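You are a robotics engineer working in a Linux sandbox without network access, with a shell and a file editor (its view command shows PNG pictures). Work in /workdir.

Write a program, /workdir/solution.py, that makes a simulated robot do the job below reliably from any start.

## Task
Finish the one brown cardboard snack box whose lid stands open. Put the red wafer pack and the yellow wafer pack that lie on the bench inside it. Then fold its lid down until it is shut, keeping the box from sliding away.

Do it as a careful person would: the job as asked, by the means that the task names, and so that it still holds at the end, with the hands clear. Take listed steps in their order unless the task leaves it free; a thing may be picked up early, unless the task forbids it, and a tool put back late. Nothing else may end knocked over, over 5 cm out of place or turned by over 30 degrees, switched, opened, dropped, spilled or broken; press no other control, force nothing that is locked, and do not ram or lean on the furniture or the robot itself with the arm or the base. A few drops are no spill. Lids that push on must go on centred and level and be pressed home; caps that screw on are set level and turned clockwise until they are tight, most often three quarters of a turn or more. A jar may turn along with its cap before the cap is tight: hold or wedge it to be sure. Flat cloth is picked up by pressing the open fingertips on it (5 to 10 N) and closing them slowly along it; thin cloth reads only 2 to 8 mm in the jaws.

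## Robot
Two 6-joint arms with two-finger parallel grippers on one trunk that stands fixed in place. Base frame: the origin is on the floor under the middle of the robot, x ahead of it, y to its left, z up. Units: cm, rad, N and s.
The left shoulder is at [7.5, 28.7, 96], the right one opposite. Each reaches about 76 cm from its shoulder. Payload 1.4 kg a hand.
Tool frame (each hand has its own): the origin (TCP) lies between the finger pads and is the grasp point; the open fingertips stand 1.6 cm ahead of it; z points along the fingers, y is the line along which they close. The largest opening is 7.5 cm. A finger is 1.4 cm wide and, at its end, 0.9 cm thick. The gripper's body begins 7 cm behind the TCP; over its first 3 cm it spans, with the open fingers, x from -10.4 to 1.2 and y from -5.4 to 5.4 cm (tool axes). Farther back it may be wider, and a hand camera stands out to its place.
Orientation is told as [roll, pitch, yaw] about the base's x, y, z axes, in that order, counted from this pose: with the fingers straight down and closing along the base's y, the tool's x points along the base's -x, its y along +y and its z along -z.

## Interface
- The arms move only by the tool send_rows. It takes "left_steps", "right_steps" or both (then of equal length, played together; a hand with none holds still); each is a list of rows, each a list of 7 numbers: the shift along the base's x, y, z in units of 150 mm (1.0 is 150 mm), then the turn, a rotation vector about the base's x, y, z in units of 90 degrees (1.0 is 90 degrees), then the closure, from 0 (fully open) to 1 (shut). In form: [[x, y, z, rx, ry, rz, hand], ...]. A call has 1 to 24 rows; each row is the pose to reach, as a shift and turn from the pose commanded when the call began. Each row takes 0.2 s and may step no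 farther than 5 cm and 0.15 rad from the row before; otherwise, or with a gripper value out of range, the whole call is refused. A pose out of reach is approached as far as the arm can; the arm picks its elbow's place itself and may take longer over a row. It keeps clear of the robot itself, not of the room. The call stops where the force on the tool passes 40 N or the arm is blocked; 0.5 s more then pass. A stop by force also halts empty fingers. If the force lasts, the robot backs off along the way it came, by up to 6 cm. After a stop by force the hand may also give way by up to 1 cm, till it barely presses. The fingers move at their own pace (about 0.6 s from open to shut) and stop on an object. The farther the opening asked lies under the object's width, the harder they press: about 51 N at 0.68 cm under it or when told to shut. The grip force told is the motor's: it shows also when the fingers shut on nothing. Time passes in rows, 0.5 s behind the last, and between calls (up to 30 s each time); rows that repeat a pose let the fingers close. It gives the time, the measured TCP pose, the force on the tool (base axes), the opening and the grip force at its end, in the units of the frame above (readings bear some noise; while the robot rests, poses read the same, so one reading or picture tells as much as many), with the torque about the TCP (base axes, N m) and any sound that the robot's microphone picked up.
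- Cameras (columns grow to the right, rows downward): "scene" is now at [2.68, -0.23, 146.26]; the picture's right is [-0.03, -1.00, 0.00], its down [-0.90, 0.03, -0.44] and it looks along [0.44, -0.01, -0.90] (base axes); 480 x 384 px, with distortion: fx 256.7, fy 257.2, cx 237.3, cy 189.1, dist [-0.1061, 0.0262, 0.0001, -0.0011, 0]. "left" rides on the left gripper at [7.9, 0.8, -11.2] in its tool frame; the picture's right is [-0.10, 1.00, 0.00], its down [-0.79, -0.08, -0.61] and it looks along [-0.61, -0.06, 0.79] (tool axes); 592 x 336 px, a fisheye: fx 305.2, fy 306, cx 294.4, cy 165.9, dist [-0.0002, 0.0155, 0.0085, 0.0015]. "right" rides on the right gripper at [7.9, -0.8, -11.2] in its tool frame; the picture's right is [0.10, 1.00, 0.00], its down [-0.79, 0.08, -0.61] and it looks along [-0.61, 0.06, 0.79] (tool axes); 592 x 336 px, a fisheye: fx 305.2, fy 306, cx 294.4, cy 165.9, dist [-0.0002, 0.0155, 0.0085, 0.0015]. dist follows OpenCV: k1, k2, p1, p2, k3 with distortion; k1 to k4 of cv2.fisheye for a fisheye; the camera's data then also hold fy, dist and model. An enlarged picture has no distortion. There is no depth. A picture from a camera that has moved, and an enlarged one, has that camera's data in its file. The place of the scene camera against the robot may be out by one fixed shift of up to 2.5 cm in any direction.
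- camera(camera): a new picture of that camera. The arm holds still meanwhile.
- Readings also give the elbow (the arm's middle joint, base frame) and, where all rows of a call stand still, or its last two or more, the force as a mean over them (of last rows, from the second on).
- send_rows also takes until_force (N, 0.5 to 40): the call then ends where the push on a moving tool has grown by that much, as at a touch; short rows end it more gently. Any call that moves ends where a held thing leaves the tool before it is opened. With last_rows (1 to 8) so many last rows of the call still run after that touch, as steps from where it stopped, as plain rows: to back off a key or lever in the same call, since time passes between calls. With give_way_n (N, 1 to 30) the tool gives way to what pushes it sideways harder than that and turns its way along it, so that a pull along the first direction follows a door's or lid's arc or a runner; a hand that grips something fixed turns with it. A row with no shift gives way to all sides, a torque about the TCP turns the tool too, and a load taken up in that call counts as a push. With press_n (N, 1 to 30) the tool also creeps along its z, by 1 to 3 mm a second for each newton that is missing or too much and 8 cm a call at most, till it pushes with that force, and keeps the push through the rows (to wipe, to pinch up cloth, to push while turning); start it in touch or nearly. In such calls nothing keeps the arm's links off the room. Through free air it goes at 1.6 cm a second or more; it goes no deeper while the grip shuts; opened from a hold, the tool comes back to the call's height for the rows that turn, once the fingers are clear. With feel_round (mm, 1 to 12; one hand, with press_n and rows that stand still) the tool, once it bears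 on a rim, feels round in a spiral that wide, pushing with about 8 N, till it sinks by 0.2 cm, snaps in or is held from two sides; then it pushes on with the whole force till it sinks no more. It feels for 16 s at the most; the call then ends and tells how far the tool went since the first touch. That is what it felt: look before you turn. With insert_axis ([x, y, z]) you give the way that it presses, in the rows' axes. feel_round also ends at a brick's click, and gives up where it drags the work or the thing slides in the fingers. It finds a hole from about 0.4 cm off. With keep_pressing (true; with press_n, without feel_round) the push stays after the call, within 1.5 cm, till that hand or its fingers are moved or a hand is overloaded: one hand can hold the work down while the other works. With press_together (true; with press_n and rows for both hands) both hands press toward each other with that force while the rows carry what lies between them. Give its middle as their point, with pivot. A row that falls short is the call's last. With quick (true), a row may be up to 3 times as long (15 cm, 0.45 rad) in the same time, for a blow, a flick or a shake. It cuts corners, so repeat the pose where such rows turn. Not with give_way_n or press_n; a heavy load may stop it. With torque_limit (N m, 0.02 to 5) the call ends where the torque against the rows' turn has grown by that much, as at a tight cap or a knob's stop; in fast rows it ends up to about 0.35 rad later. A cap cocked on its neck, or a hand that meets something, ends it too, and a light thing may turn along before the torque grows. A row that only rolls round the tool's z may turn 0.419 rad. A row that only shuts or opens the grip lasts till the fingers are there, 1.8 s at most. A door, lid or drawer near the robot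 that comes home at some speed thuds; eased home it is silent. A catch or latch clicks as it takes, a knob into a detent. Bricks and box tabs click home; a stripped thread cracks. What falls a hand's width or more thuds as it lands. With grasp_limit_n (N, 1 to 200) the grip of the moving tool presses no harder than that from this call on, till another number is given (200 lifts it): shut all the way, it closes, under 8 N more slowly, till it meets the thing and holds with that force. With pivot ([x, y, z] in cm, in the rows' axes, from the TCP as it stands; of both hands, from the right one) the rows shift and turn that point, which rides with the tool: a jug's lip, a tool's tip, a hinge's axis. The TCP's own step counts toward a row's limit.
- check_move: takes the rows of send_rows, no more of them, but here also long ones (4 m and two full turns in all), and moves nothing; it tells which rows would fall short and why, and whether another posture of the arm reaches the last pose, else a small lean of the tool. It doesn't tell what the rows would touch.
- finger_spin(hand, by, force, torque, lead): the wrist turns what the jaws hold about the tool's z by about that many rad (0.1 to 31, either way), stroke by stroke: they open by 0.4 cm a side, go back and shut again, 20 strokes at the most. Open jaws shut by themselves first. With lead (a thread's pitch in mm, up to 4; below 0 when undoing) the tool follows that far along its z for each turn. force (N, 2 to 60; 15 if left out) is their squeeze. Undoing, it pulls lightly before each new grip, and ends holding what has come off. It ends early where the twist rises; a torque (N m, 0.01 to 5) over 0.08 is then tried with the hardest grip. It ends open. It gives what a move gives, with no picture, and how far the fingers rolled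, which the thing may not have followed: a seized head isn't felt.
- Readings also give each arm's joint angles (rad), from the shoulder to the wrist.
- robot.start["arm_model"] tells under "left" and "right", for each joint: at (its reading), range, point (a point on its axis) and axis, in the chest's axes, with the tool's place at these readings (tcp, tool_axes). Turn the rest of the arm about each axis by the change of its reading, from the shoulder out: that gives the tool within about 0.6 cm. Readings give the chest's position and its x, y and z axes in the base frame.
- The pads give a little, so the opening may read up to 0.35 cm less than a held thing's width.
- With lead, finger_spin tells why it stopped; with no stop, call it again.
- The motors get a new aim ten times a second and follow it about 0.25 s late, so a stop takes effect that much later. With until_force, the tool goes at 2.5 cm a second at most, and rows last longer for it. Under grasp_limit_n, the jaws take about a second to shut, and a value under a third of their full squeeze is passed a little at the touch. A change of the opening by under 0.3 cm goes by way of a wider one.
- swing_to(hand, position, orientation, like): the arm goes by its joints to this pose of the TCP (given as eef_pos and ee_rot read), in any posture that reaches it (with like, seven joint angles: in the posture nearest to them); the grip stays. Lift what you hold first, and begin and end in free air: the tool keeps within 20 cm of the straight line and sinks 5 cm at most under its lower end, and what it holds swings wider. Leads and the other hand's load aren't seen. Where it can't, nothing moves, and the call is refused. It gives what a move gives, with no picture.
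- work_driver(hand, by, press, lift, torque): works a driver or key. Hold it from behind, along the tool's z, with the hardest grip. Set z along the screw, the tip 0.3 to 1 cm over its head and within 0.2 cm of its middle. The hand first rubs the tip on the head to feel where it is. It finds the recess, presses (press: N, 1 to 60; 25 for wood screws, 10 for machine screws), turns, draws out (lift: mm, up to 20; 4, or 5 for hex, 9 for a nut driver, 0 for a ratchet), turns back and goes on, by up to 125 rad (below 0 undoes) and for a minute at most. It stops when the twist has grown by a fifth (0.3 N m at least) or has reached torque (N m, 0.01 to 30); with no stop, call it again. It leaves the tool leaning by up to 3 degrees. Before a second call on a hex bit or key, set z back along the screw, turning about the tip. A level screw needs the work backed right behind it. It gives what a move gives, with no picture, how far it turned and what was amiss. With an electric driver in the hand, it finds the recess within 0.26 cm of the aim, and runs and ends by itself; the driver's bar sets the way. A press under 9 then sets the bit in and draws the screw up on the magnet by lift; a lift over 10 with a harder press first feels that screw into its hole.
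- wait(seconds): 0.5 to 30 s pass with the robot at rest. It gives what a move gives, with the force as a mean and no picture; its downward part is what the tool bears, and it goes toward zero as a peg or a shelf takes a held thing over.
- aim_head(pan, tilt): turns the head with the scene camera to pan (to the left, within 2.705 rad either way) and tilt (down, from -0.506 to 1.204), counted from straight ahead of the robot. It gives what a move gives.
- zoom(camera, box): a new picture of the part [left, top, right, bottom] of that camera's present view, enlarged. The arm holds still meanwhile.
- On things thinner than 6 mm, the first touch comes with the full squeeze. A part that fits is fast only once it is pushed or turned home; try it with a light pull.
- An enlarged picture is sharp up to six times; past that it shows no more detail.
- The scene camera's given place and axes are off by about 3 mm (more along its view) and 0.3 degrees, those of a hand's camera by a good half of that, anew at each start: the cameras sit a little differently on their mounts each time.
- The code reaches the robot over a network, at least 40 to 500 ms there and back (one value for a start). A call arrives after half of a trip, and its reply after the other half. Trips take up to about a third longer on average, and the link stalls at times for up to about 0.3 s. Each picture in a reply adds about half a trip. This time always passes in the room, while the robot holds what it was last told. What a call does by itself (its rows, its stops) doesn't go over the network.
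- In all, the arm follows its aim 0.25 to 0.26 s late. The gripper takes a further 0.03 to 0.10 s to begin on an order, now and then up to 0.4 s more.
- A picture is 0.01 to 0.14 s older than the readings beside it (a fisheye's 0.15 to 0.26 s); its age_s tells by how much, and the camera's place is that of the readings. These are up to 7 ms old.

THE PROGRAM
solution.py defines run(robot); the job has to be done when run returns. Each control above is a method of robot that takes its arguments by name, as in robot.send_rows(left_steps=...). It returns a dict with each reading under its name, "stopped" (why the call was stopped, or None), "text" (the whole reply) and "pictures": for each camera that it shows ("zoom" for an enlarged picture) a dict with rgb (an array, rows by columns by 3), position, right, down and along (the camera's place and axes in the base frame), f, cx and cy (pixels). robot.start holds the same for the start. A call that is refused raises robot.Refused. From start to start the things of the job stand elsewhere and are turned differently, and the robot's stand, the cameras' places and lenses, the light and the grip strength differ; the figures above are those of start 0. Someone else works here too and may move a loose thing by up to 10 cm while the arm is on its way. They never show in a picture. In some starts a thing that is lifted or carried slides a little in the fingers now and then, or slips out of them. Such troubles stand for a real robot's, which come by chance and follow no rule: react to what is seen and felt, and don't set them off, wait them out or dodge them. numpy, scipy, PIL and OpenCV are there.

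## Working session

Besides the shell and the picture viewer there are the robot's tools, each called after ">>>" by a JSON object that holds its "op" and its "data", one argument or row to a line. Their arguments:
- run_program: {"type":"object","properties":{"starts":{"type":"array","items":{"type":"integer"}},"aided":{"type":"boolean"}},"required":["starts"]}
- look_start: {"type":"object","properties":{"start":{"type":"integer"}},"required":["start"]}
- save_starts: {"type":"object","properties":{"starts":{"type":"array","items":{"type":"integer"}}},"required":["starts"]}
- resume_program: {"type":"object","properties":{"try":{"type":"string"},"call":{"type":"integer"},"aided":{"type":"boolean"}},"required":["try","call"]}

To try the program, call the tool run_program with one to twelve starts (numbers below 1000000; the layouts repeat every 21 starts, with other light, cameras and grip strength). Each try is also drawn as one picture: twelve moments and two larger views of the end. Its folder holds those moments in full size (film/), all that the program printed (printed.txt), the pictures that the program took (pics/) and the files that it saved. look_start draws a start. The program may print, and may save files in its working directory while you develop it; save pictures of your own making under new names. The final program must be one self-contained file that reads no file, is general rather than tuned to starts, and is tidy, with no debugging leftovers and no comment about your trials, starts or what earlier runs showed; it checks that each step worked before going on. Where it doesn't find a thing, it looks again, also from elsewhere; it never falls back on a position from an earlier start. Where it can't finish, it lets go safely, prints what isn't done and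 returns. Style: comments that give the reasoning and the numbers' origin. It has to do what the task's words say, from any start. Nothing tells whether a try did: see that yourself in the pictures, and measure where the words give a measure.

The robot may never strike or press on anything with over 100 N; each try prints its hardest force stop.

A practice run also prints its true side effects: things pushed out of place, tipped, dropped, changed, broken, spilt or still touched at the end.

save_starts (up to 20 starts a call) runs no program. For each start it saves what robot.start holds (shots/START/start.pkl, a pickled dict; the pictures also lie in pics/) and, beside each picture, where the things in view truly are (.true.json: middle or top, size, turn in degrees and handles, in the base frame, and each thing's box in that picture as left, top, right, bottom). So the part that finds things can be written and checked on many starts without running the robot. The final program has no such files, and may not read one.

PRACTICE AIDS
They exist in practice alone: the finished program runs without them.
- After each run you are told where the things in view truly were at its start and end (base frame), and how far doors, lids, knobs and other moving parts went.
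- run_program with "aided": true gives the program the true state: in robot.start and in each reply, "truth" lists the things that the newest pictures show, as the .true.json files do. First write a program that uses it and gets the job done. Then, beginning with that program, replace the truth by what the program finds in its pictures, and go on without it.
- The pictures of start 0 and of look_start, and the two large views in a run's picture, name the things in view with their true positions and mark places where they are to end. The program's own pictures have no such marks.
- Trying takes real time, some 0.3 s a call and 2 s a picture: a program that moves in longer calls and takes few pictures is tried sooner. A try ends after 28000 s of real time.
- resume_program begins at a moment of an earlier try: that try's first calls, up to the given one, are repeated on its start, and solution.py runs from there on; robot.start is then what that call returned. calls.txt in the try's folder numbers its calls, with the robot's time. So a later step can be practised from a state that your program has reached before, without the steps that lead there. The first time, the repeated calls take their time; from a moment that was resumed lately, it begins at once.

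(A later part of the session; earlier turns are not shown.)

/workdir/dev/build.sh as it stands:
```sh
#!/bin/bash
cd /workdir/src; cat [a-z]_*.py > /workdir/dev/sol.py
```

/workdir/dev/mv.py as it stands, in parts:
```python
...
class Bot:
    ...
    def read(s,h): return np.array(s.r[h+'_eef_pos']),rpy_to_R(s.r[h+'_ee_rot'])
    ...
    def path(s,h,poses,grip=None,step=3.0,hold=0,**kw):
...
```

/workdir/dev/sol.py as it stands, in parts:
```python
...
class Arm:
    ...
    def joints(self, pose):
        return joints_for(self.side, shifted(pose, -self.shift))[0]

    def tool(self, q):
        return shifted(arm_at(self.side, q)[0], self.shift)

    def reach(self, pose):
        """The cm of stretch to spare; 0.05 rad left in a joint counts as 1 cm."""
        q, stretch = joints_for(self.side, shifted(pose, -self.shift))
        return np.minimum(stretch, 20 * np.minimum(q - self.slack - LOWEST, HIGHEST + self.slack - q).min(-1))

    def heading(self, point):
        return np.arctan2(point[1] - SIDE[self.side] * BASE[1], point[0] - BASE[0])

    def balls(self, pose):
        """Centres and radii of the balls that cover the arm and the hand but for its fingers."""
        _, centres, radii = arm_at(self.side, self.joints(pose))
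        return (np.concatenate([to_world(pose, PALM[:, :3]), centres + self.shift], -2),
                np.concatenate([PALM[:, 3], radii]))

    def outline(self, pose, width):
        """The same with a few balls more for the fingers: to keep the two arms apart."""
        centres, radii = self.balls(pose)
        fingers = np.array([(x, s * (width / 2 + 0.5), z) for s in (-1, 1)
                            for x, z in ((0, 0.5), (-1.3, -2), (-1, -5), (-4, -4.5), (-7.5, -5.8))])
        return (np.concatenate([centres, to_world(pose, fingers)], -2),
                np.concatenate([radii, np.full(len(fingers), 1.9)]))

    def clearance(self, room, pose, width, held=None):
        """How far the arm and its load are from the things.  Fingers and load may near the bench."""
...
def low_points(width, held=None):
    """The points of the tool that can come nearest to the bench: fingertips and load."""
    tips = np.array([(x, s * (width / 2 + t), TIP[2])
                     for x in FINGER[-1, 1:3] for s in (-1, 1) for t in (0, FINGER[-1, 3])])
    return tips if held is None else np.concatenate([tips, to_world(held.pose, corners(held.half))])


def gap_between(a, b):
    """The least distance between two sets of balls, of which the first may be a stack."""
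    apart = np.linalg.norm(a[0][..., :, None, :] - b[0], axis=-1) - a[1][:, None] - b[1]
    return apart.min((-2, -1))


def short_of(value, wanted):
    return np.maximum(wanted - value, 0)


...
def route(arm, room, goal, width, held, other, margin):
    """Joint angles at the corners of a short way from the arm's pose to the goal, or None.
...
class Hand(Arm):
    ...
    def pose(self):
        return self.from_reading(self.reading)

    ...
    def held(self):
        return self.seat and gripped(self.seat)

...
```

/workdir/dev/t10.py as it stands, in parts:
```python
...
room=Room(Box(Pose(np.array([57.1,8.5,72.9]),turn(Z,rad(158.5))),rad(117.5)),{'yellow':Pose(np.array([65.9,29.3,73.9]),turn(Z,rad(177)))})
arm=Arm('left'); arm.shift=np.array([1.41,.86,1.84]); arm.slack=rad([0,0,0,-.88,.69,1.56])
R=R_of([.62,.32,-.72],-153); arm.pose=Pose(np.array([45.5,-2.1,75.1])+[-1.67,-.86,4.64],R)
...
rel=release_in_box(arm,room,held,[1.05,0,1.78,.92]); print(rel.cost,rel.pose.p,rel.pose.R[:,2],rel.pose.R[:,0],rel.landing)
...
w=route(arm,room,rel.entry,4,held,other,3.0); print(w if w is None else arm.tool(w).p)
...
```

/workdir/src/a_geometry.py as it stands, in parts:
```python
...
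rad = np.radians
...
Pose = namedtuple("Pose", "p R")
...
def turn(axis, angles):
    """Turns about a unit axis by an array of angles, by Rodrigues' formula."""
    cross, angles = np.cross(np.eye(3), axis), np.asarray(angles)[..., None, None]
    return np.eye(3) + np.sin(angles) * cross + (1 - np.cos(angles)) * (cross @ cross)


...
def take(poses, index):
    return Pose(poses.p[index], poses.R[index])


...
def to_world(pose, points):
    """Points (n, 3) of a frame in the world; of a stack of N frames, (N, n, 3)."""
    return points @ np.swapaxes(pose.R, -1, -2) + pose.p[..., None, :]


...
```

```bash
cd /workdir; sed -n 331,600p src/d_job.py; cat dev/t10.py dev/t6h.py dev/wrap.py dev/stub.py dev/ed.py
```

```text
            seen, view.camera = True, compose(hand.pose, hand.mount)
            # In the box a pack may lie on the other.
            fit = colour and find_pack(view, colour, self.room.box, (0, 2 * PACK[2]), 0.4, 0.03)
            fits += [fit] if fit else []
            if not colour or fit and fit.score > (0.75 if self.room.in_box(fit.pose) else SURE_PACK):
                break
        if not seen:
            raise Setback(f"the {hand.side} hand does not see the box")
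        return max(fits, key=lambda fit: fit.score + 0.1 * self.room.in_box(fit.pose), default=None)

    def look_for(self, hand, colour):
        """Look into and round the box for a pack.  Tells whether it was found."""
        fit = self.visit_box(hand, colour)
        if fit:
            self.room = self.room.having(colour, fit.pose)
            if self.room.in_box(fit.pose):
                self.stowed[colour] = compose(invert(self.room.box.pose), fit.pose)
        return bool(fit)

    def sight_pack(self, hand, colour):
        """Measure the pack with the hand's camera, and note its place."""
        known = self.room.packs[colour]
        height = max(to_world(known, corners(PACK))[:, 2].min() - self.room.bench, 0)
        fit = find_pack(hand.look(), colour, self.room.box, height + np.array([0, -0.8, 0.8]), 0.7, 0.025, known)
        known = fit and like(known, fit.pose)
        if not fit or fit.score < 0.8 and not near(fit.pose, known):
            raise Setback(f"the {colour} pack is not where it was")
        # A slight tilt is more likely the hand's error than the pack's.
        swing = rotvec(fit.pose.R @ known.R.T)
        level = np.hypot(*swing[:2]) < 0.12
        self.room = self.room.having(colour, Pose(fit.pose.p, turn(Z, swing[2]) @ known.R) if level else fit.pose)

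    def sight_load(self, hand, view):
        """Make sure that the pack is still held, and measure how it sits between the jaws."""
        if not hand.holds():
            raise Setback(f"the {hand.colour} pack has slipped out")
        view = copy.copy(view)
        view.camera = hand.mount
        fit = find_held(view, hand.colour, hand.seat)
        if fit:
            hand.seat = fit.pose

    # ---- the packs

    def fetch(self, colour, grasp):
        """Grip the pack, steering by the hand's camera on the way down, and lift it.

        Returns False, with the pack's new place noted, if that calls for a new plan.
        """
        hand, planned, pose = grasp.arm, self.room.packs[colour], grasp.pose
        if not hand.sighted:
            self.visit_box(hand)
        hand.open_to(GRIP_OPENING)
        self.travel(hand, backed(pose, HOVER))
        self.watch_box()
        try:
            for back in (3.0, 0.0, 0.0):
                self.sight_pack(hand, colour)
                pack = self.room.packs[colour]
                planned = like(planned, pack)
                if not near(pack, planned):
                    return False
                pose = compose(pack, compose(invert(planned), grasp.pose))
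                hand.settle(backed(pose, back))
            hand.work_jaws(0)
            hand.seat = seat_after(hand.pose, pack)
            if not hand.holds():
                hand.seat = None
                hand.work_jaws(GRIP_OPENING)
                raise Setback(f"the grip on the {colour} pack has failed")
            hand.colour, hand.origin = colour, (pack, shifted(pose, grasp.lift))
            self.room = self.room.without(colour)
            hand.follow([shifted(pose, 0.8 * Z), shifted(pose, grasp.lift)], 1.0)
        finally:
            if not hand.seat:
                hand.follow([backed(pose, HOVER)], 1.5)
        self.sight_load(hand, hand.look())
        return True

    def drag(self, colour):
        """Slide a pack that no hand can grip out into the open."""
        plan = drag_plan(self.hands, self.room, colour, self.spots)
        if not plan:
            raise Setback(f"the {colour} pack lies where no hand can get at it")
        _, hand, touch, step = plan
        self.park(self.other(hand))
        if not hand.sighted:
            self.visit_box(hand)
        hand.open_to(0)
        self.approach(hand, over(touch))
        press = shifted(touch, -1.2 * Z)                # about 7 N, and still short of the bench
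        hand.follow([touch, press, shifted(press, step), shifted(touch, step), shifted(over(touch), step)], 0.7)

    def let_go(self, hand, release):
        """Lower the pack from the entry, open the jaws a little and draw them out the same way."""
        try:
            hand.settle(release.entry)
            hand.settle(release.pose, 1.0)
            if not hand.holds():
                raise Setback(f"the {hand.colour} pack has slipped out")
            hand.work_jaws(2 * hand.held.half[1] + RELEASE_GAP)
            hand.colour = hand.seat = None
        finally:
            hand.follow([release.entry], 1.2)

    def put_in_box(self, hand, side_costs):
        """Returns False, with the pack still held, if the hand cannot get it in with this grip."""
        colour = hand.colour
        for _ in range(3):
            release = release_in_box(hand, self.room, hand.held, side_costs)
            if not release:
                return False
            planned = hand.seat
            self.travel(hand, release.entry)
            view = hand.look()
            self.sight_load(hand, view)
            self.watch_box()
            self.sight_box(hand, view)
            # The plan stands if the pack has not slid by more than the clearance allows for.
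            distance, angle = difference(like(hand.seat, planned), planned)
            if distance + 0.5 * PACK[0] * angle < 0.6:
                self.let_go(hand, release)
                if not self.look_for(hand, colour):
                    raise Setback(f"the {colour} pack is not to be seen in the box")
                return True
        raise Setback(f"the {colour} pack does not keep still in the jaws")

    def put_on_bench(self, hand, spot):
        release = best_release(hand, self.room, hand.held, spot, spot_landings(rad([0, -15, 15])))
        if not release:
            raise Setback(f"the {hand.colour} pack cannot be put down")
        self.travel(hand, release.entry)
        self.let_go(hand, release)

    def put_back(self, hand):
        pack = hand.origin[0]
        self.put_on_bench(hand, Pose(np.append(pack.p[:2], self.room.bench), turn(Z, yaw_of(pack.R))))

    def pick_up(self, colour, side_costs):
        """Plan a grip and make it, anew if the hand finds the pack elsewhere.  Returns the plan, if any."""
        for _ in range(3):
            plan = direct_plan(self.hands, self.room, colour, side_costs)
            bound = plan.cost if plan else np.inf
            plan = relay_plan(self.hands, self.room, colour, self.spots, side_costs, bound) or plan
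            if not plan:
                return None
            self.park(self.other(plan.grasp.arm))
            if self.fetch(colour, plan.grasp):
                return plan
        raise Setback(f"the {colour} pack does not keep its place")

    def stow(self, colour):
        """One step toward having this pack in the box."""
        hand = next((hand for hand in self.hands if hand.colour == colour), None)
        if not hand and (colour not in self.room.packs or self.room.over_floor(self.room.packs[colour])):
            # The head does not see it, or only over the box's wall: the hands have to look.
            for looker in self.hands:
                if self.look_for(looker, colour):
                    break
                self.park(looker)
            else:
                raise Setback(f"the {colour} pack cannot be found")
            if colour in self.stowed:
                return
        side_costs = costs_of_sides(self.hands, self.room, colour)
        if not hand:
            plan = self.pick_up(colour, side_costs)
            if not plan:
                return self.drag(colour)
            hand = plan.grasp.arm
            if plan.spot:
                return self.put_on_bench(hand, plan.spot)
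        if not self.put_in_box(hand, side_costs):
            self.put_back(hand)

    # ---- the lid

    def fold_lid(self):
        """One stroke: all the way if a hand can, else to where the next stroke is easy."""
        plan = closing_plan(self.hands, self.room, 0)
        if not plan and self.room.box.lid > rad(70):
            plan = closing_plan(self.hands, self.room, rad(45))
        if not plan:
            raise Setback("no hand can get behind the lid")
        pusher, holder, box = plan.pusher, plan.holder, self.room.box
        for hand in filter(None, (pusher, holder)):
            if not hand.sighted:
                self.visit_box(hand)
                self.park(hand)
            hand.open_to(0)
        if holder:
            self.approach(holder, before_stop(box, plan.stop))
            holder.settle(shifted(plan.stop, -0.5 * box.pose.R[:, 1]), 0.8)     # not to push the box itself
        poses, slants = push_poses(box, plan.R, plan.touch, plan.angles)
        poses = [take(poses, k) for k in range(len(plan.angles))]
        before, behind = way_behind(box, poses[0], slants[0])
        self.approach(pusher, before)
        pusher.settle(behind)
        # The last 20 degrees go slowly, so that the lid comes home without a thud.
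        steps = np.where(plan.angles < rad(15), 0.15, 1.0)
        pusher.follow(poses[:plan.leave + 1], steps[:plan.leave + 1])
        self.room = self.room.with_lid(plan.angles[plan.leave])
        if holder and plan.leave + 1 < len(poses):
            holder.follow([before_stop(box, plan.stop)], 1.2)
            self.park(holder)
        # Going 0.8 cm farther than the shut lid presses its crease home with about 5 N.
        press = shifted(poses[-1], -0.8 * Z * (plan.angles[-1] == 0))
        pusher.follow(poses[plan.leave + 1:] + [press], np.append(steps[plan.leave + 1:], 0.15))
        self.room = self.room.with_lid(plan.angles[-1])
        pusher.follow(way_behind(self.room.box, poses[-1], slants[-1])[::-1], 1.0)
        if holder and plan.leave + 1 == len(poses):
            holder.follow([before_stop(box, plan.stop)], 1.2)

    def approach(self, hand, pose):
        self.travel(hand, pose)
        view = hand.look()
        self.watch_box()
        self.sight_box(hand, view)
        hand.settle(pose)

    # ---- the whole

    def undone(self):
        left = [f"the {colour} pack is not in the box" for colour in COLOURS if colour not in self.stowed]
        return left if self.room and self.room.box.lid < SHUT else left + ["the lid is not shut"]

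    def work(self):
        """Look, do the next step that is wanting, and look again, until nothing is or 16 rounds are up."""
        for _ in range(16):
            try:
                self.survey()
                if not self.undone():
                    return
                loose = [hand.colour for hand in self.hands if hand.held]
                loose += [colour for colour in COLOURS if colour not in self.stowed]
                if loose:
                    self.stow(loose[0])
                else:
                    self.fold_lid()
            except (Setback, self.robot.Refused) as trouble:
                print(f"Looking again: {trouble}.")

    def withdraw(self):
        for hand in self.hands:
            try:
                if hand.holds():
                    self.put_back(hand)
                self.park(hand)
            except (Setback, self.robot.Refused) as trouble:
                print(f"Could not withdraw: {trouble}.")


def run(robot):
    job = Job(robot)
    job.work()
    job.withdraw()
    undone = job.undone()
    print("Not done: " + "; ".join(undone) + "." if undone else "Both packs are in the box and its lid is shut.")
from tp import *
from t6h import *
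room=Room(Box(Pose(np.array([57.1,8.5,72.9]),turn(Z,rad(158.5))),rad(117.5)),{'yellow':Pose(np.array([65.9,29.3,73.9]),turn(Z,rad(177)))})
arm=Arm('left'); arm.shift=np.array([1.41,.86,1.84]); arm.slack=rad([0,0,0,-.88,.69,1.56])
R=R_of([.62,.32,-.72],-153); arm.pose=Pose(np.array([45.5,-2.1,75.1])+[-1.67,-.86,4.64],R)
seat=Pose(np.array([-2.2,0,3.4]),R_of([-.69,.01,-.72],-179)); held=gripped(seat)
rel=release_in_box(arm,room,held,[1.05,0,1.78,.92]); print(rel.cost,rel.pose.p,rel.pose.R[:,2],rel.pose.R[:,0],rel.landing)
print('clear',arm.clearance(room,arm.pose,4,held),arm.clearance(room,rel.entry,4,held),'reach',arm.reach(arm.pose),arm.reach(rel.entry),arm.joints(arm.pose),arm.joints(rel.entry))
o=Arm('right'); other=o.outline(Pose(np.array([24,-46,101.]),DOWN),7.5)
w=route(arm,room,rel.entry,4,held,other,3.0); print(w if w is None else arm.tool(w).p)
for d in ([0,0,3],[0,0,6],[0,-3,0],[0,-6,0],[-3,-3,0],[-3,0,0],[-6,0,0],[3,-3,0],[0,-6,6],[0,-6,12],[-3,-3,6],[-3,-3,12]):
    p=shifted(arm.pose,np.array(d)); pts=finger_points(4); c,r=arm.balls(p); D=room.distance(c)-r
    print(d,arm.clearance(room,p,4,held).round(1),'reach',arm.reach(p).round(1),D.argmin(),to_local(p,c[D.argmin()]),D.min().round(1),gap_between(arm.outline(p,4),other).round(1))
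from sol import *
def R_of(z,yaw):
    z=unit(np.array(z)); h=np.array([np.cos(rad(yaw)),np.sin(rad(yaw)),0]); x=unit(h-Z*(h@z)/z[2]); return np.column_stack([x,np.cross(z,x),z])
import sys,time,traceback,pickle
import numpy as np, sol
from sol import *
np.set_printoptions(precision=2,suppress=True,linewidth=200)
F=None; DEPTH=[0]; LAST={}; NPIC=[0]
def log(*a): print('  '*DEPTH[0],*a,file=F,flush=True)
def fmt(v):
    if isinstance(v,Pose): return f"P({np.round(v.p,1)} z{np.round(v.R[:,2],2)} y{np.degrees(yaw_of(v.R)):.0f})" if v.p.ndim==1 else 'Poses'
    if isinstance(v,Fit): return f"Fit({v.score:.2f} n{v.count} {fmt(v.pose)})"
    if isinstance(v,Box): return f"Box({fmt(v.pose)} lid {np.degrees(v.lid):.1f})"
    if isinstance(v,Arm): return v.side
    if isinstance(v,View): return f'v{v.number:03d}'
    if isinstance(v,Plan): return f"Plan({v.cost:.1f} {fmt(v.grasp)} {fmt(v.spot)})"
    if isinstance(v,Grasp): return f"{v.arm.side} G({v.cost:.1f} {fmt(v.pose)} roll {np.degrees(np.arcsin(v.pose.R[2,1])):.0f} {v.lift})"
    if isinstance(v,Drag): return f"Drag({v.cost:.1f} {v.arm.side} {fmt(v.touch)} {v.step})"
    if isinstance(v,Release): return f"Rel({v.cost:.1f} {fmt(v.pose)} {np.round(v.landing,1)})"
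    if isinstance(v,Closing): return f"Closing({v.cost:.1f} {v.pusher.side} {v.R[:,2]} {v.touch} leave {np.degrees(v.angles[v.leave]):.0f} {fmt(v.stop)})"
    if isinstance(v,(str,bool,type(None))): return str(v)
    if isinstance(v,float): return f'{v:.2f}'
    if isinstance(v,np.ndarray) and v.size<=4: return str(v)
    return ''
def truth(T):
    o=''
    for t in T:
        if t['name']=='snack box' and 'top' in t: o+=f"box {t['top']} {t['yaw']} "
        if t['name']=='lid': o+=f"lid {t['now']} "
        if t['name']=='wafer pack': o+=f"pack {t['centre']} {t['yaw']} {t.get('tilt')} "
    return o
def trace(owner,name,enter=False,after=None,quiet=False):
    f=getattr(owner,name)
    def g(*a,**k):
        t=time.process_time(); s=' '.join(filter(None,map(fmt,a[:2] if name in('find_pack','fit_nearby') else a)))
        if enter: log('>',name,s); DEPTH[0]+=1
        try: r=f(*a,**k)
        except Setback as e:
            if enter: DEPTH[0]-=1
            log('!',name,e); raise
        if enter: DEPTH[0]-=1
        if quiet: return r
        if not enter or r is not None: log('<' if enter else '-',name,'' if enter else s,'->',fmt(r),after(r,*a) if after else '',f'[{time.process_time()-t:.1f}s]')
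        return r
    setattr(owner,name,g)
def err(r,h,pose,*_): return f"err {h.pose.p-pose.p} {np.degrees(difference(h.pose,pose)[1]):.1f} lead {h.lead.p} w{h.width}"
for n in 'survey find_packs look_for visit_box fetch let_go put_in_box put_on_bench stow fold_lid approach drag'.split(): trace(Job,n,True)
trace(Job,'measure_box'); trace(Job,'watch_box',quiet=True); trace(Job,'travel',after=lambda r,j,*a:err(r,*a)); trace(Hand,'settle',after=err)
trace(Job,'sight_load',after=lambda r,j,h,v:fmt(h.held.pose)+f' w{h.width}')
trace(Hand,'work_jaws',after=lambda r,h,w:h.width)
trace(Hand,'align',after=lambda r,h,*_:f'shift {h.shift} slack {np.degrees(h.slack[3:])}')
for n in 'fit_nearby find_pack find_held direct_plan relay_plan closing_plan costs_of_sides search_box drag_plan'.split(): trace(sol,n)
_al=Hand.align
_pb=Job.let_go
def let_go(j,h,rel):
    log('release',fmt(rel),'pack at',fmt(compose(rel.pose,h.held.pose)),'bench',round(j.room.bench,2)); return _pb(j,h,rel)
Job.let_go=let_go
class Spy:
    def __init__(s,robot): s._r=robot; s.start=robot.start; s.Refused=robot.Refused; s.n=0
    def __getattr__(s,name):
        def call(**k):
            r=getattr(s._r,name)(**k); s.n+=1
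            if r.get('pictures'): LAST['pic']=s.n+1; pass
            if 'truth' in r:
                T=truth(r['truth']); LAST['truth']=[t for t in r['truth'] if t['name'] in('wafer pack','lid','snack box')]
                if T!=LAST.get('T') and (name!='send_rows' or r['stopped'] or 'grasp_limit_n' in k): log('   T',T); LAST['T']=T
            extra=[l for l in r['text'].split('\n') if l.strip() and not l.startswith(('left_','right_','time','chest','head','truth'))]
            if name=='send_rows':
                side='left' if 'left_steps' in k else 'right'; LAST['t']=r['time']
                if r['stopped'] or any('heard' in l for l in extra): log('   !!',r['stopped'],extra,r[side+'_ft_force'])
            return r
        return call
def run(robot):
    global F
    F=open('log.txt','w'); t=time.process_time()
    try: sol.run(Spy(robot))
    except Exception: log(traceback.format_exc()); print(traceback.format_exc()[-600:])
    log('cpu',round(time.process_time()-t),'robot time',LAST.get('t'))
# --- record vision calls
import cv2
_vi=View.__init__
def _init(s,picture,camera): _vi(s,picture,camera); s.number=LAST.get('pic'); s.picture=picture
View.__init__=_init
SAVED=set(); RECORD=True
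def record(name):
    f=getattr(sol,name)
    def g(view,*a,**k):
        r=f(view,*a,**k)
        if not RECORD: return r
        if view.number not in SAVED:
            SAVED.add(view.number); cv2.imwrite(f'v{view.number:03d}.png',np.ascontiguousarray(view.picture['rgb'][...,::-1]),[cv2.IMWRITE_PNG_COMPRESSION,1])
        meta={k:v for k,v in view.picture.items() if k!='rgb'}
        with open('rec.pkl','ab') as o: pickle.dump((name,view.number,meta,view.camera,np.packbits(view.free),a,r,LAST.get('truth')),o)
        return r
    setattr(sol,name,g)
for n in ('fit_nearby','find_pack','find_held','measure_lid'): record(n)
import sys; sys.path.insert(0,'/workdir/dev')
from wrap import run
def sub(path,old,new,count=1):
    s=open(path).read(); assert s.count(old)>=1,(path,old); assert count!=1 or s.count(old)==1,(path,old,s.count(old)); open(path,'w').write(s.replace(old,new))
def between(path,a,b,new):
    s=open(path).read(); i=s.index(a); j=s.index(b,i+1) if b else len(s); open(path,'w').write(s[:i]+new+s[j:])
G='/workdir/src/a_geometry.py'; P='/workdir/src/c_planning.py'; J='/workdir/src/d_job.py'; V='/workdir/src/b_vision.py'
```

```bash
cd /workdir/dev; export OMP_NUM_THREADS=1 OPENBLAS_NUM_THREADS=1; bash build.sh; time python3 t10.py; cat tp.py; ls ../runs | tail -30
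```

```text
5.775704309082366 [54.3  8.3 78.6] [ 0.3 -0.4 -0.9] [-0.9  0.1 -0.3] (np.float64(0.0), np.float64(2.1), np.float64(0.0))
clear 0.7613884229292196 1.1635515001576533 reach 7.15162622522309 6.3319714091813 [0.9 1.  1.3 0.7 2.3 1.3] [0.3 0.8 1.2 0.6 1.3 0.3]
None
[0, 0, 3] -0.3 reach 6.8 8 [-7.2  1.9 -8. ] 3.6 25.3
[0, 0, 6] -0.5 reach 6.2 13 [-5.5  1.9 -8. ] 5.8 24.7
[0, -3, 0] 2.1 reach 4.5 4 [-8.9  3.8 -8. ] 2.9 23.4
[0, -6, 0] 4.5 reach 1.8 4 [-8.9  3.8 -8. ] 5.1 20.7
[-3, -3, 0] 4.5 reach 5.8 4 [-8.9  3.8 -8. ] 5.4 22.4
[-3, 0, 0] 2.0 reach 8.5 2 [-8.9  0.  -8. ] 4.1 25.3
[-6, 0, 0] 3.8 reach 9.8 2 [-8.9  0.  -8. ] 6.7 24.6
[3, -3, 0] 0.6 reach 3.0 4 [-8.9  3.8 -8. ] 1.4 24.6
[0, -6, 6] 3.2 reach 0.9 9 [-7.2  3.8 -8. ] 8.3 18.8
[0, -6, 12] 1.6 reach -0.6 19 [-3.7  3.8 -8. ] 12.4 18.6
[-3, -3, 6] 1.7 reach 4.9 4 [-8.9  3.8 -8. ] 8.6 20.6
[-3, -3, 12] -0.1 reach 3.2 19 [-3.7  3.8 -8. ] 12.9 20.1
from sol import *
import json,time,sys
np.set_printoptions(precision=1,suppress=True,linewidth=200)
def layout(s):
    th=json.load(open(f'../shots/{s}/pics/000_scene.true.json'))['things']
    b=[t for t in th if t['name']=='snack box' and 'top' in t][0]
    ps=sorted([t for t in th if t['name']=='wafer pack'],key=lambda t:t['centre'][1])
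    box=Box(Pose(np.array(b['top'])-[0,0,.1],turn(Z,rad(b['yaw']))),LID_OPEN)
    return Room(box,{c:Pose(np.array(t['centre']),turn(Z,rad(t['yaw']))) for c,t in zip(('red','yellow'),ps)})
def describe(room,colour,plan,sc=(0,0,0,0)):
    if plan is None: return 'None',None
    held=gripped(seat_after(plan.grasp.pose,room.packs[colour]))
    rel=release_in_box(plan.grasp.arm,room.without(colour),held,sc)
    P=compose(rel.pose,held.pose); g=lying(room.packs[colour]).pose.R.T@plan.grasp.pose.R
    x,y,yaw=rel.landing
    land=compose(room.box.pose,Pose(np.array([x,y,1.1]),turn(Z,yaw)))
    return f"{plan.grasp.arm.side[0]} c{plan.cost:.1f} rel{rel.cost:.1f} p{np.degrees(np.arcsin(abs(g[0,2]))):.0f} r{np.degrees(np.arcsin(abs(g[2,1]))):.0f} land({x},{y},{np.degrees(yaw):.0f}) drop{P.p[2]-72.1:.1f} tilt{np.degrees(np.arcsin(np.abs(P.R[2,:2])))}",land
if __name__=='__main__':
  arms=[Arm('left'),Arm('right')]
  for s in (map(int,sys.argv[1:]) if sys.argv[1:] else range(21)):
    room=layout(s); t=time.time()
    sc=costs_of_sides(arms,room,'red'); p=direct_plan(arms,room,'red',sc); d,land=describe(room,'red',p,sc); t1=time.time()-t
    d2=''
    if land is not None:
        r2=room.having('red',land); d2=describe(r2,'yellow',direct_plan(arms,r2,'yellow'))[0]
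    print(s,d,'|',d2,f'{t1:.1f} {time.time()-t:.1f}',flush=True)
007_start6
007_start9
008_start7
009_start3
010_start3
011_start3
012_start3
013_start0
013_start1
013_start10
013_start2
013_start4
013_start5
013_start6
013_start7
013_start8
013_start9
014_start11
015_start17
016_start10
016_start12
016_start13
016_start14
016_start15
016_start16
016_start17
016_start18
016_start19
016_start20
017_start13
real	0m3.757s
user	0m3.559s
sys	0m0.196s
```

```bash
cd /workdir; cut -c1-260 runs/016_start10/log.txt | head -90
```

```text
 > survey 
      T pack [54.6, -7.5, 72.0] 22.0 0 box [55.5, 7.6, 71.1] 158.0 pack [63.7, 28.1, 72.0] -3.0 0 lid 117.4 
   - search_box v006 2.05 72.00 -> Fit(0.73 n328 P([57.4  8.5 72.6] z[-0. -0.  1.] y159))  [1.1s]
   - fit_nearby v007 -> Fit(0.70 n327 P([57.1  8.5 72.9] z[-0.   -0.01  1.  ] y159))  [0.8s]
   - measure_box Box(P([57.4  8.5 72.6] z[-0. -0.  1.] y159) lid 117.4) -> Box(P([57.1  8.5 72.9] z[0. 0. 1.] y159) lid 117.5)  [2.3s]
   > find_packs 
     - find_pack v009 red -> Fit(1.08 n177 P([56.2 -6.7 73.8] z[-0.    0.01  1.  ] y22))  [0.8s]
     - find_pack v010 yellow -> Fit(0.94 n177 P([65.9 29.3 73.4] z[ 0.01 -0.02  1.  ] y177))  [8.7s]
 > stow red
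   - costs_of_sides red -> [1.05 0.   1.78 0.92]  [2.8s]
   - direct_plan red [1.05 0.   1.78 0.92] -> Plan(9.4 left G(3.8 P([52.9 -8.  75.1] z[ 0.67  0.2  -0.72] y-153) roll -5 [-3.34 -1.    3.58]) None)  [7.9s]
   - relay_plan red [1.05 0.   1.78 0.92] 9.42 -> None  [1.3s]
   > fetch red left G(3.8 P([52.9 -8.  75.1] z[ 0.67  0.2  -0.72] y-153) roll -5 [-3.34 -1.    3.58])
     > visit_box left
       - travel left P([55.5 12.1 92.5] z[ 0.37 -0.16 -0.91] y-160) -> None err [-0.18  0.07  0.77] 0.5 lead [0.  0.  0.4] w7.46 [0.1s]
       - fit_nearby v012 -> Fit(0.57 n268 P([54.8  7.7 70.9] z[ 0.01 -0.    1.  ] y157))  [0.9s]
       - align left P([54.8  7.7 70.9] z[ 0.01 -0.    1.  ] y157) P([57.1  8.5 72.9] z[0. 0. 1.] y159) -> None shift [1.41 0.86 1.84] slack [-0.88  0.69  1.56] [0.0s]
     - travel left P([48.2 -9.4 80.1] z[ 0.67  0.2  -0.72] y-153) -> None err [ 0.06 -0.34  1.23] 0.9 lead [0.  0.  0.4] w6.2 [0.8s]
     - find_pack v016 red -> Fit(1.05 n141 P([56.3 -6.7 74.2] z[-0.02  0.02  1.  ] y22))  [0.2s]
     - settle left P([51.  -8.7 77.6] z[ 0.67  0.21 -0.72] y-153) -> None err [-0.12  0.12 -0.42] 0.3 lead [-0.04  0.17 -0.6 ] w6.2 [0.1s]
        T pack [47.1, -2.0, 72.0] 13.0 0 box [55.5, 7.6, 71.1] 158.0 pack [63.7, 28.1, 72.0] -3.0 0 lid 117.4 
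     - find_pack v021 red -> Fit(0.97 n142 P([48.8 -1.2 74.1] z[-0.01 -0.    1.  ] y13))  [0.4s]
   < fetch  -> False  [4.3s]
   - direct_plan red [1.05 0.   1.78 0.92] -> Plan(10.5 left G(4.9 P([45.4 -2.1 75. ] z[ 0.62  0.32 -0.72] y-153) roll 0 [-1.67 -0.86  4.64]) None)  [1.9s]
   - relay_plan red [1.05 0.   1.78 0.92] 10.47 -> None  [2.2s]
   > fetch red left G(4.9 P([45.4 -2.1 75. ] z[ 0.62  0.32 -0.72] y-153) roll 0 [-1.67 -0.86  4.64])
     - travel left P([41.1 -4.3 80.1] z[ 0.62  0.32 -0.72] y-153) -> None err [-0.15  0.27 -0.33] 1.0 lead [0.  0.  0.4] w6.2 [0.1s]
     - find_pack v025 red -> Fit(0.97 n177 P([48.9 -1.5 74.2] z[-0.01  0.01  1.  ] y13))  [1.2s]
     - settle left P([43.6 -3.3 77.3] z[ 0.62  0.31 -0.72] y-153) -> None err [-0.03  0.03  0.13] 0.1 lead [-0.07  0.16 -0.46] w6.2 [0.0s]
     - find_pack v028 red -> Fit(0.99 n177 P([48.9 -1.2 74.2] z[-0.01  0.01  1.  ] y13))  [0.1s]
     - settle left P([45.5 -2.2 75.1] z[ 0.62  0.32 -0.72] y-153) -> None err [-0.05  0.13  0.05] 0.4 lead [-0.07  0.16 -0.46] w6.2 [0.0s]
     - find_pack v030 red -> Fit(1.02 n177 P([48.9 -1.3 74.2] z[-0.01  0.    1.  ] y13))  [0.2s]
     - settle left P([45.5 -2.2 75.1] z[ 0.62  0.32 -0.72] y-153) -> None err [0.   0.17 0.05] 0.4 lead [-0.07  0.16 -0.46] w6.2 [0.0s]
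        T pack [47.2, -1.2, 72.0] 26.0 0 box [55.5, 7.6, 71.1] 158.0 pack [63.7, 28.1, 72.0] -3.0 0 lid 117.4 
     - work_jaws left -> None 3.93 [0.0s]
        T pack [45.2, -1.3, 75.0] 27.0 2 box [55.5, 7.6, 71.1] 158.0 pack [63.7, 28.1, 72.0] -3.0 0 lid 117.4 
     - find_held v034 red P([-1.8 -0.   3. ] z[-0.7   0.01 -0.72] y-180) -> Fit(1.03 n102 P([-2.2  0.   3.4] z[-0.69  0.01 -0.72] y-179))  [0.1s]
     - sight_load left v034 -> None P([-2.2  0.   3.4] z[-0.69  0.01 -0.72] y-179) w3.93 [0.1s]
   < fetch  -> True  [3.0s]
   > put_in_box left [1.05 0.   1.78 0.92]
     ! travel the left arm has no free way
   ! put_in_box the left arm has no free way
 ! stow the left arm has no free way
 > survey 
      T pack [45.2, -1.3, 75.1] 27.0 2 box [55.5, 7.6, 71.1] 158.0 pack [63.7, 28.1, 72.0] -3.0 0 lid 117.4 
   - fit_nearby v035 -> Fit(0.62 n155 P([57.1  8.5 72.9] z[ 0. -0.  1.] y158))  [0.4s]
   - measure_box Box(P([57.1  8.5 72.9] z[0. 0. 1.] y159) lid 117.5) -> Box(P([57.1  8.5 72.9] z[0. 0. 1.] y158) lid 117.5)  [1.5s]
      T pack [32.2, -9.9, 1.0] 20.0 180 box [55.5, 7.6, 71.1] 158.0 pack [63.7, 28.1, 72.0] -3.0 0 lid 117.4 
      !! stopped in row 9 (left hand): the held thing left the tool; the commanded pose is now the measured one ["left joints allow a turn about the tool's z of: [3.665, -0.524]", 'heard: thud, thud', 'stopped in row 9 (left hand): the held thing left the tool
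   ! travel the left arm was stopped (stopped in row 9 (left hand): the held thing left the tool; the commanded pose is now the measured one)
 ! survey the left arm was stopped (stopped in row 9 (left hand): the held thing left the tool; the commanded pose is now the measured one)
 > survey 
   - fit_nearby v037 -> Fit(0.65 n155 P([57.1  8.5 72.9] z[ 0. -0.  1.] y158))  [0.4s]
   - measure_box Box(P([57.1  8.5 72.9] z[0. 0. 1.] y158) lid 117.5) -> Box(P([57.1  8.5 72.9] z[0. 0. 1.] y158) lid 117.5)  [1.4s]
   - travel left P([ 24.6  47.1 101.8] z[ 0.01  0.02 -1.  ] y-178) 4.00 -> None err [ 0.11  0.19 -0.32] 1.0 lead [0.  0.  0.4] w0.08 [0.2s]
   - fit_nearby v040 -> Fit(0.71 n327 P([57.1  8.5 72.9] z[-0.   -0.01  1.  ] y159))  [0.7s]
   - measure_box Box(P([57.1  8.5 72.9] z[0. 0. 1.] y158) lid 117.5) -> Box(P([57.1  8.5 72.9] z[0. 0. 1.] y159) lid 117.5)  [2.1s]
   > find_packs 
     - find_pack v042 yellow -> Fit(0.94 n177 P([65.9 29.3 73.4] z[ 0.01 -0.02  1.  ] y177))  [8.2s]
 > stow red
   > look_for left red
     > visit_box left red
       - travel left P([55.8 10.  92.9] z[ 0.27 -0.3  -0.91] y132) -> None err [-0.3   0.31  0.08] 1.1 lead [0.  0.  0.4] w7.5 [0.1s]
       - fit_nearby v044 -> Fit(0.62 n386 P([57.3  8.8 73. ] z[ 0.   -0.01  1.  ] y159))  [0.6s]
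       - align left P([57.3  8.8 73. ] z[ 0.   -0.01  1.  ] y159) P([57.1  8.5 72.9] z[0. 0. 1.] y159) -> None shift [1.18 1.14 1.66] slack [-1.32 -0.05  1.6 ] [0.0s]
       - find_pack v044 red -> None  [0.1s]
       - travel left P([55.5 12.1 92.5] z[ 0.37 -0.16 -0.91] y-160) -> None err [-0.21  0.01 -0.89] 1.6 lead [0.  0.  0.4] w7.5 [0.1s]
       - fit_nearby v047 -> Fit(0.57 n321 P([57.1  8.4 72.9] z[-0.    0.01  1.  ] y159))  [0.6s]
       - align left P([57.1  8.4 72.9] z[-0.    0.01  1.  ] y159) P([57.1  8.5 72.9] z[0. 0. 1.] y159) -> None shift [1.34 0.81 1.74] slack [-0.98  0.45  1.39] [0.0s]
       - find_pack v047 red -> None  [0.1s]
       - travel left P([54.9 10.2 91.4] z[ 0.19 -0.08 -0.98] y-123) -> None err [-0.01  0.12  0.15] 1.0 lead [0.  0.  0.4] w7.5 [0.1s]
       - fit_nearby v050 -> Fit(0.55 n324 P([57.1  8.3 72.9] z[-0.01 -0.    1.  ] y159))  [0.8s]
       - align left P([57.1  8.3 72.9] z[-0.01 -0.    1.  ] y159) P([57.1  8.5 72.9] z[0. 0. 1.] y159) -> None shift [1.92 1.05 1.8 ] slack [-0.25  0.13  1.45] [0.0s]
       - find_pack v050 red -> None  [0.1s]
   < look_for  -> False  [5.7s]
   - travel left P([ 25.   47.  101.8] z[ 0.  0. -1.] y-179) 4.00 -> None err [ 0.27  0.17 -0.32] 0.9 lead [0.  0.  0.4] w7.5 [0.1s]
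   > look_for right red
     > visit_box right red
       - travel right P([43.   7.5 96.6] z[ 0.58  0.12 -0.81] y110) -> None err [-0.35 -0.26  0.32] 1.1 lead [0.  0.  0.4] w7.49 [0.1s]
       - fit_nearby v055 -> Fit(0.72 n389 P([56.1  7.1 71. ] z[-0.01  0.02  1.  ] y159))  [1.1s]
       - align right P([56.1  7.1 71. ] z[-0.01  0.02  1.  ] y159) P([57.1  8.5 72.9] z[0. 0. 1.] y159) -> None shift [1.29 0.54 1.86] slack [-0.42 -0.95  0.8 ] [0.0s]
       - find_pack v055 red -> None  [0.1s]
       - travel right P([39.5  6.8 93.3] z[ 0.73  0.15 -0.67] y109) -> None err [ 0.01 -0.11 -0.13] 1.1 lead [0.  0.  0.4] w7.49 [0.2s]
       - fit_nearby v058 -> Fit(0.74 n344 P([57.   8.8 73. ] z[ 0. -0.  1.] y159))  [0.7s]
       - align right P([57.   8.8 73. ] z[ 0. -0.  1.] y159) P([57.1  8.5 72.9] z[0. 0. 1.] y159) -> None shift [1.36 0.29 1.71] slack [-0.43 -0.86  0.77] [0.0s]
       - find_pack v058 red -> None  [0.1s]
       - travel right P([42.9  8.4 98. ] z[ 0.58  0.12 -0.81] y-86) -> None err [ 0.14 -0.34  0.78] 1.3 lead [0.  0.  0.4] w7.49 [0.2s]
       - fit_nearby v062 -> Fit(0.62 n289 P([57.2  8.4 73.1] z[-0.  0.  1.] y159))  [0.5s]
       - align right P([57.2  8.4 73.1] z[-0.  0.  1.] y159) P([57.1  8.5 72.9] z[0. 0. 1.] y159) -> None shift [1.42 0.3  1.55] slack [-0.39 -0.99  0.99] [0.0s]
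       - find_pack v062 red -> None  [0.1s]
```

```bash
cd /workdir/dev; export OMP_NUM_THREADS=1 OPENBLAS_NUM_THREADS=1; cat > t12.py <<'EOF'
exec(open('t10.py').read().split("w=route")[0])
import sol
D=sol.dijkstra; n=[0]
def dj(known,**k):
    n[0]+=1; r=D(known,**k); dj.last=known,r; return r
sol.dijkstra=dj
t=time.time(); w=route(arm,room,rel.entry,4,held,other,3.0); print(w,n,time.time()-t)
known,r=dj.last; print(known.shape,np.isfinite(known).any(1).sum(),r[0])
EOF
python3 t12.py
```

```text
5.775704309082366 [54.3  8.3 78.6] [ 0.3 -0.4 -0.9] [-0.9  0.1 -0.3] (np.float64(0.0), np.float64(2.1), np.float64(0.0))
clear 0.7613884229292196 1.1635515001576533 reach 7.15162622522309 6.3319714091813 [0.9 1.  1.3 0.7 2.3 1.3] [0.3 0.8 1.2 0.6 1.3 0.3]
None [136] 2.0718882083892822
(73, 73) 32 [ 0.   inf  inf  inf 63.2 97.2  inf  inf  inf  inf  inf  inf  inf  inf  inf  inf  inf  inf  inf  inf  inf  inf  inf  inf  inf  inf  inf  inf  inf  inf  inf  inf 12.3 14.9  inf  inf  inf  inf  inf
  inf  inf  inf  inf  inf  inf  inf  inf  inf  inf  inf  inf  inf  inf  inf  inf  inf  inf  inf  inf  inf  inf  inf  inf  inf  inf  inf  inf  inf  inf  inf  inf  inf  inf]
```

```bash
cd /workdir/dev; export OMP_NUM_THREADS=1 OPENBLAS_NUM_THREADS=1; cat > /tmp/e.py <<'EOF'
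import sys; sys.path.insert(0,'/workdir/dev')
from ed import *
between(P,'def route(','Closing = namedtuple','''def route(arm, room, goal, width, held, other, margin, scattered=0):
    """Joint angles at the corners of a short way from the arm's pose to the goal, or None.

    The corners are chosen among places round both ends and so many postures scattered about them.
    Between corners the joints turn evenly, which stays within reach.  other: the other arm's balls.
    """
    def places_round(pose):
        level = [0 * Z, *(6 * turn(Z, arm.heading(pose.p) + rad(np.arange(0, 360, 45)))[..., 0])]
        steps = [step + up * Z for step in level + [-2.3 * level[1]] for up in (0, 5, 10, 16, 23)]
        steps += [-back * pose.R[:, 2] for back in (4, 9)]
        poses = Pose(pose.p + np.array(steps), np.tile(pose.R, (len(steps), 1, 1)))
        return arm.joints(take(poses, (arm.reach(poses) > 0.3) | (np.arange(len(steps)) == 0)))

    def room_at(poses):
        """The clearance, with 1 cm more asked over the bench, for what else lies there."""
        height = to_world(poses, low_points(width, held))[..., 2].min(-1) - room.bench
        return np.minimum.reduce([arm.clearance(room, poses, width, held), height - 1,
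                                  gap_between(arm.outline(poses, width), other) - 1])

    def load_at(poses):
        return to_world(poses, held.pose.p)[:, 0]

    def tolls(poses):
        """Near an end that is itself tight, the clearance has only to grow.  A load may slip, so it
        had better come no nearer to the bench's front edge than it begins or ends."""
        clear, apart = room_at(poses), np.linalg.norm(poses.p[:, None] - ends.p, axis=-1)
        toll = 40 * short_of(clear, np.minimum(margin, (end_room + 0.2 * apart).min(1)))
        if held:
            toll += 15 * short_of(load_at(poses)[:, 0], load_at(ends)[:, 0].min() - 1)
        return np.where(clear < min(0.5, end_room.min() - 0.3), np.inf, toll)

    first, last = places_round(arm.pose), places_round(goal)[::-1]
    ends = arm.tool(np.array([first[0], last[-1]]))
    end_room = room_at(ends)
    q = np.linspace(first[0], last[-1], scattered) + np.random.default_rng(0).normal(0, 0.22, (scattered, 6))
    q = np.concatenate([first, q[arm.reach(arm.tool(q)) > 0.3], last])
    places = arm.tool(q)
    lengths = np.maximum(np.linalg.norm(places.p[:, None] - places.p, axis=-1), 12 * np.abs(q[:, None] - q).max(-1))
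    # A corner counts as 4 cm, and a load is kept low.
    heights = load_at(places)[:, 2] - room.bench if held else np.zeros(len(q))
    costs, at_corners = 4 + lengths * (1 + 0.02 * (heights[:, None] + heights)), tolls(places)
    known, checked = costs + np.maximum(at_corners[:, None], at_corners), set()
    # The cheapest way by what is known is checked, until one turns out as good as it seemed.
    best, bound = None, np.inf
    while len(checked) < 1500:
        hoped, previous = dijkstra(known, indices=0, return_predecessors=True)
        if not 1.2 * hoped[-1] < bound:
            break
        way = [len(q) - 1]
        while way[0]:
            way.insert(0, previous[way[0]])
        for a, b in set(zip(way, way[1:])) - checked:
            checked |= {(a, b), (b, a)}
            between = arm.tool(np.linspace(q[a], q[b], 2 + int(lengths[a, b] / 1.8)))
            known[a, b] = known[b, a] = costs[a, b] + tolls(between).max()
        if known[way[:-1], way[1:]].sum() < bound:
            best, bound = q[way], known[way[:-1], way[1:]].sum()
    print(len(q), np.isfinite(at_corners).sum(), len(checked) // 2, bound) #DEBUG
    return best


''')
EOF
python3 /tmp/e.py; bash build.sh; cat > t12.py <<'EOF'
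exec(open('t10.py').read().split("w=route")[0])
for n in (0,100,200,400):
    t=time.time(); w=route(arm,room,rel.entry,4,held,other,3.0,n); print(n,time.time()-t)
    if w is not None:
        f=np.concatenate([np.linspace(a,b,10) for a,b in zip(w,w[1:])]); T=arm.tool(f)
        print(np.column_stack([arm.tool(w).p,to_world(arm.tool(w),held.pose.p)[:,0]])); print(arm.clearance(room,T,4,held))
EOF
python3 t12.py
```

```text
5.775704309082366 [54.3  8.3 78.6] [ 0.3 -0.4 -0.9] [-0.9  0.1 -0.3] (np.float64(0.0), np.float64(2.1), np.float64(0.0))
clear 0.7613884229292196 1.1635515001576533 reach 7.15162622522309 6.3319714091813 [0.9 1.  1.3 0.7 2.3 1.3] [0.3 0.8 1.2 0.6 1.3 0.3]
73 54 617 393.652601961946
0 5.610659837722778
[[ 43.8  -3.   79.7  47.3  -1.2  78.8]
 [ 39.9  -7.5  89.7  43.4  -5.7  88.8]
 [ 39.3   1.  102.7  42.8   2.8 101.8]
 [ 48.8  10.8  97.3  52.3  12.6  96.4]
 [ 54.3   8.3  87.3  57.8  10.1  86.4]]
[0.8 1.2 1.4 1.5 1.6 1.6 1.6 1.6 1.6 1.7 1.7 1.  0.8 1.7 2.7 3.8 5.2 6.7 7.9 9.1 9.1 6.8 5.  3.7 2.9 2.6 2.7 3.3 4.  5.1 5.1 4.6 4.1 3.6 3.2 3.3 2.9 2.3 1.7 1.2]
173 87 186 129.4221750578027
100 2.0512654781341553
[[ 43.8  -3.   79.7  47.3  -1.2  78.8]
 [ 44.2  -8.9  84.7  47.8  -7.1  83.8]
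 [ 51.8  -6.  100.   55.3  -4.2  99.1]
 [ 54.3   8.3  97.3  57.8  10.1  96.4]
 [ 53.1  10.   90.7  56.7  11.8  89.8]
 [ 54.3   8.3  87.3  57.8  10.1  86.4]]
[0.8 1.1 1.4 1.7 2.2 2.8 3.  3.2 3.4 3.6 3.6 3.8 4.2 3.9 4.  4.2 4.4 4.8 5.9 7.5 7.5 6.4 5.4 4.6 3.4 2.5 3.  2.9 3.5 4.9 4.9 4.6 4.4 4.2 4.  3.7 3.5 3.3 3.1 2.9 2.9 2.6 2.5 2.3 2.1 1.9 1.7 1.5 1.3
 1.2]
273 123 355 117.80599858622664
200 4.1691529750823975
[[ 43.8  -3.   79.7  47.3  -1.2  78.8]
 [ 44.2  -8.9  84.7  47.8  -7.1  83.8]
 [ 44.9 -12.6  94.   48.4 -10.8  93.1]
 [ 52.    1.  100.2  55.5   2.8  99.3]
 [ 52.6  12.1  92.4  56.1  13.9  91.5]
 [ 54.3   8.3  87.3  57.8  10.1  86.4]]
[0.8 1.1 1.4 1.7 2.2 2.8 3.  3.2 3.4 3.6 3.6 4.3 5.  5.7 6.4 7.1 7.9 8.7 9.1 9.6 9.6 8.5 7.4 6.4 5.5 4.4 3.7 3.6 3.5 3.9 3.9 3.3 3.3 3.6 3.3 3.6 4.4 5.1 5.9 6.4 6.4 5.9 5.3 4.6 3.9 3.2 2.5 1.7 1.3
 1.2]
473 213 648 117.31833653639222
400 9.669830083847046
[[43.8 -3.  79.7 47.3 -1.2 78.8]
 [44.2 -8.9 79.7 47.8 -7.1 78.8]
 [48.8 -4.7 99.9 52.3 -2.9 99. ]
 [58.6  7.6 94.7 62.1  9.4 93.8]
 [54.3  8.3 87.3 57.8 10.1 86.4]]
[0.8 1.  1.2 1.4 1.7 2.2 2.7 3.3 3.8 4.3 4.3 4.1 4.2 4.1 3.5 3.  3.1 4.  5.9 7.8 7.8 6.5 4.9 3.9 3.2 2.7 2.8 3.3 4.4 5.  5.  4.9 4.5 3.9 3.6 3.3 2.9 2.  1.1 1.2]
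```

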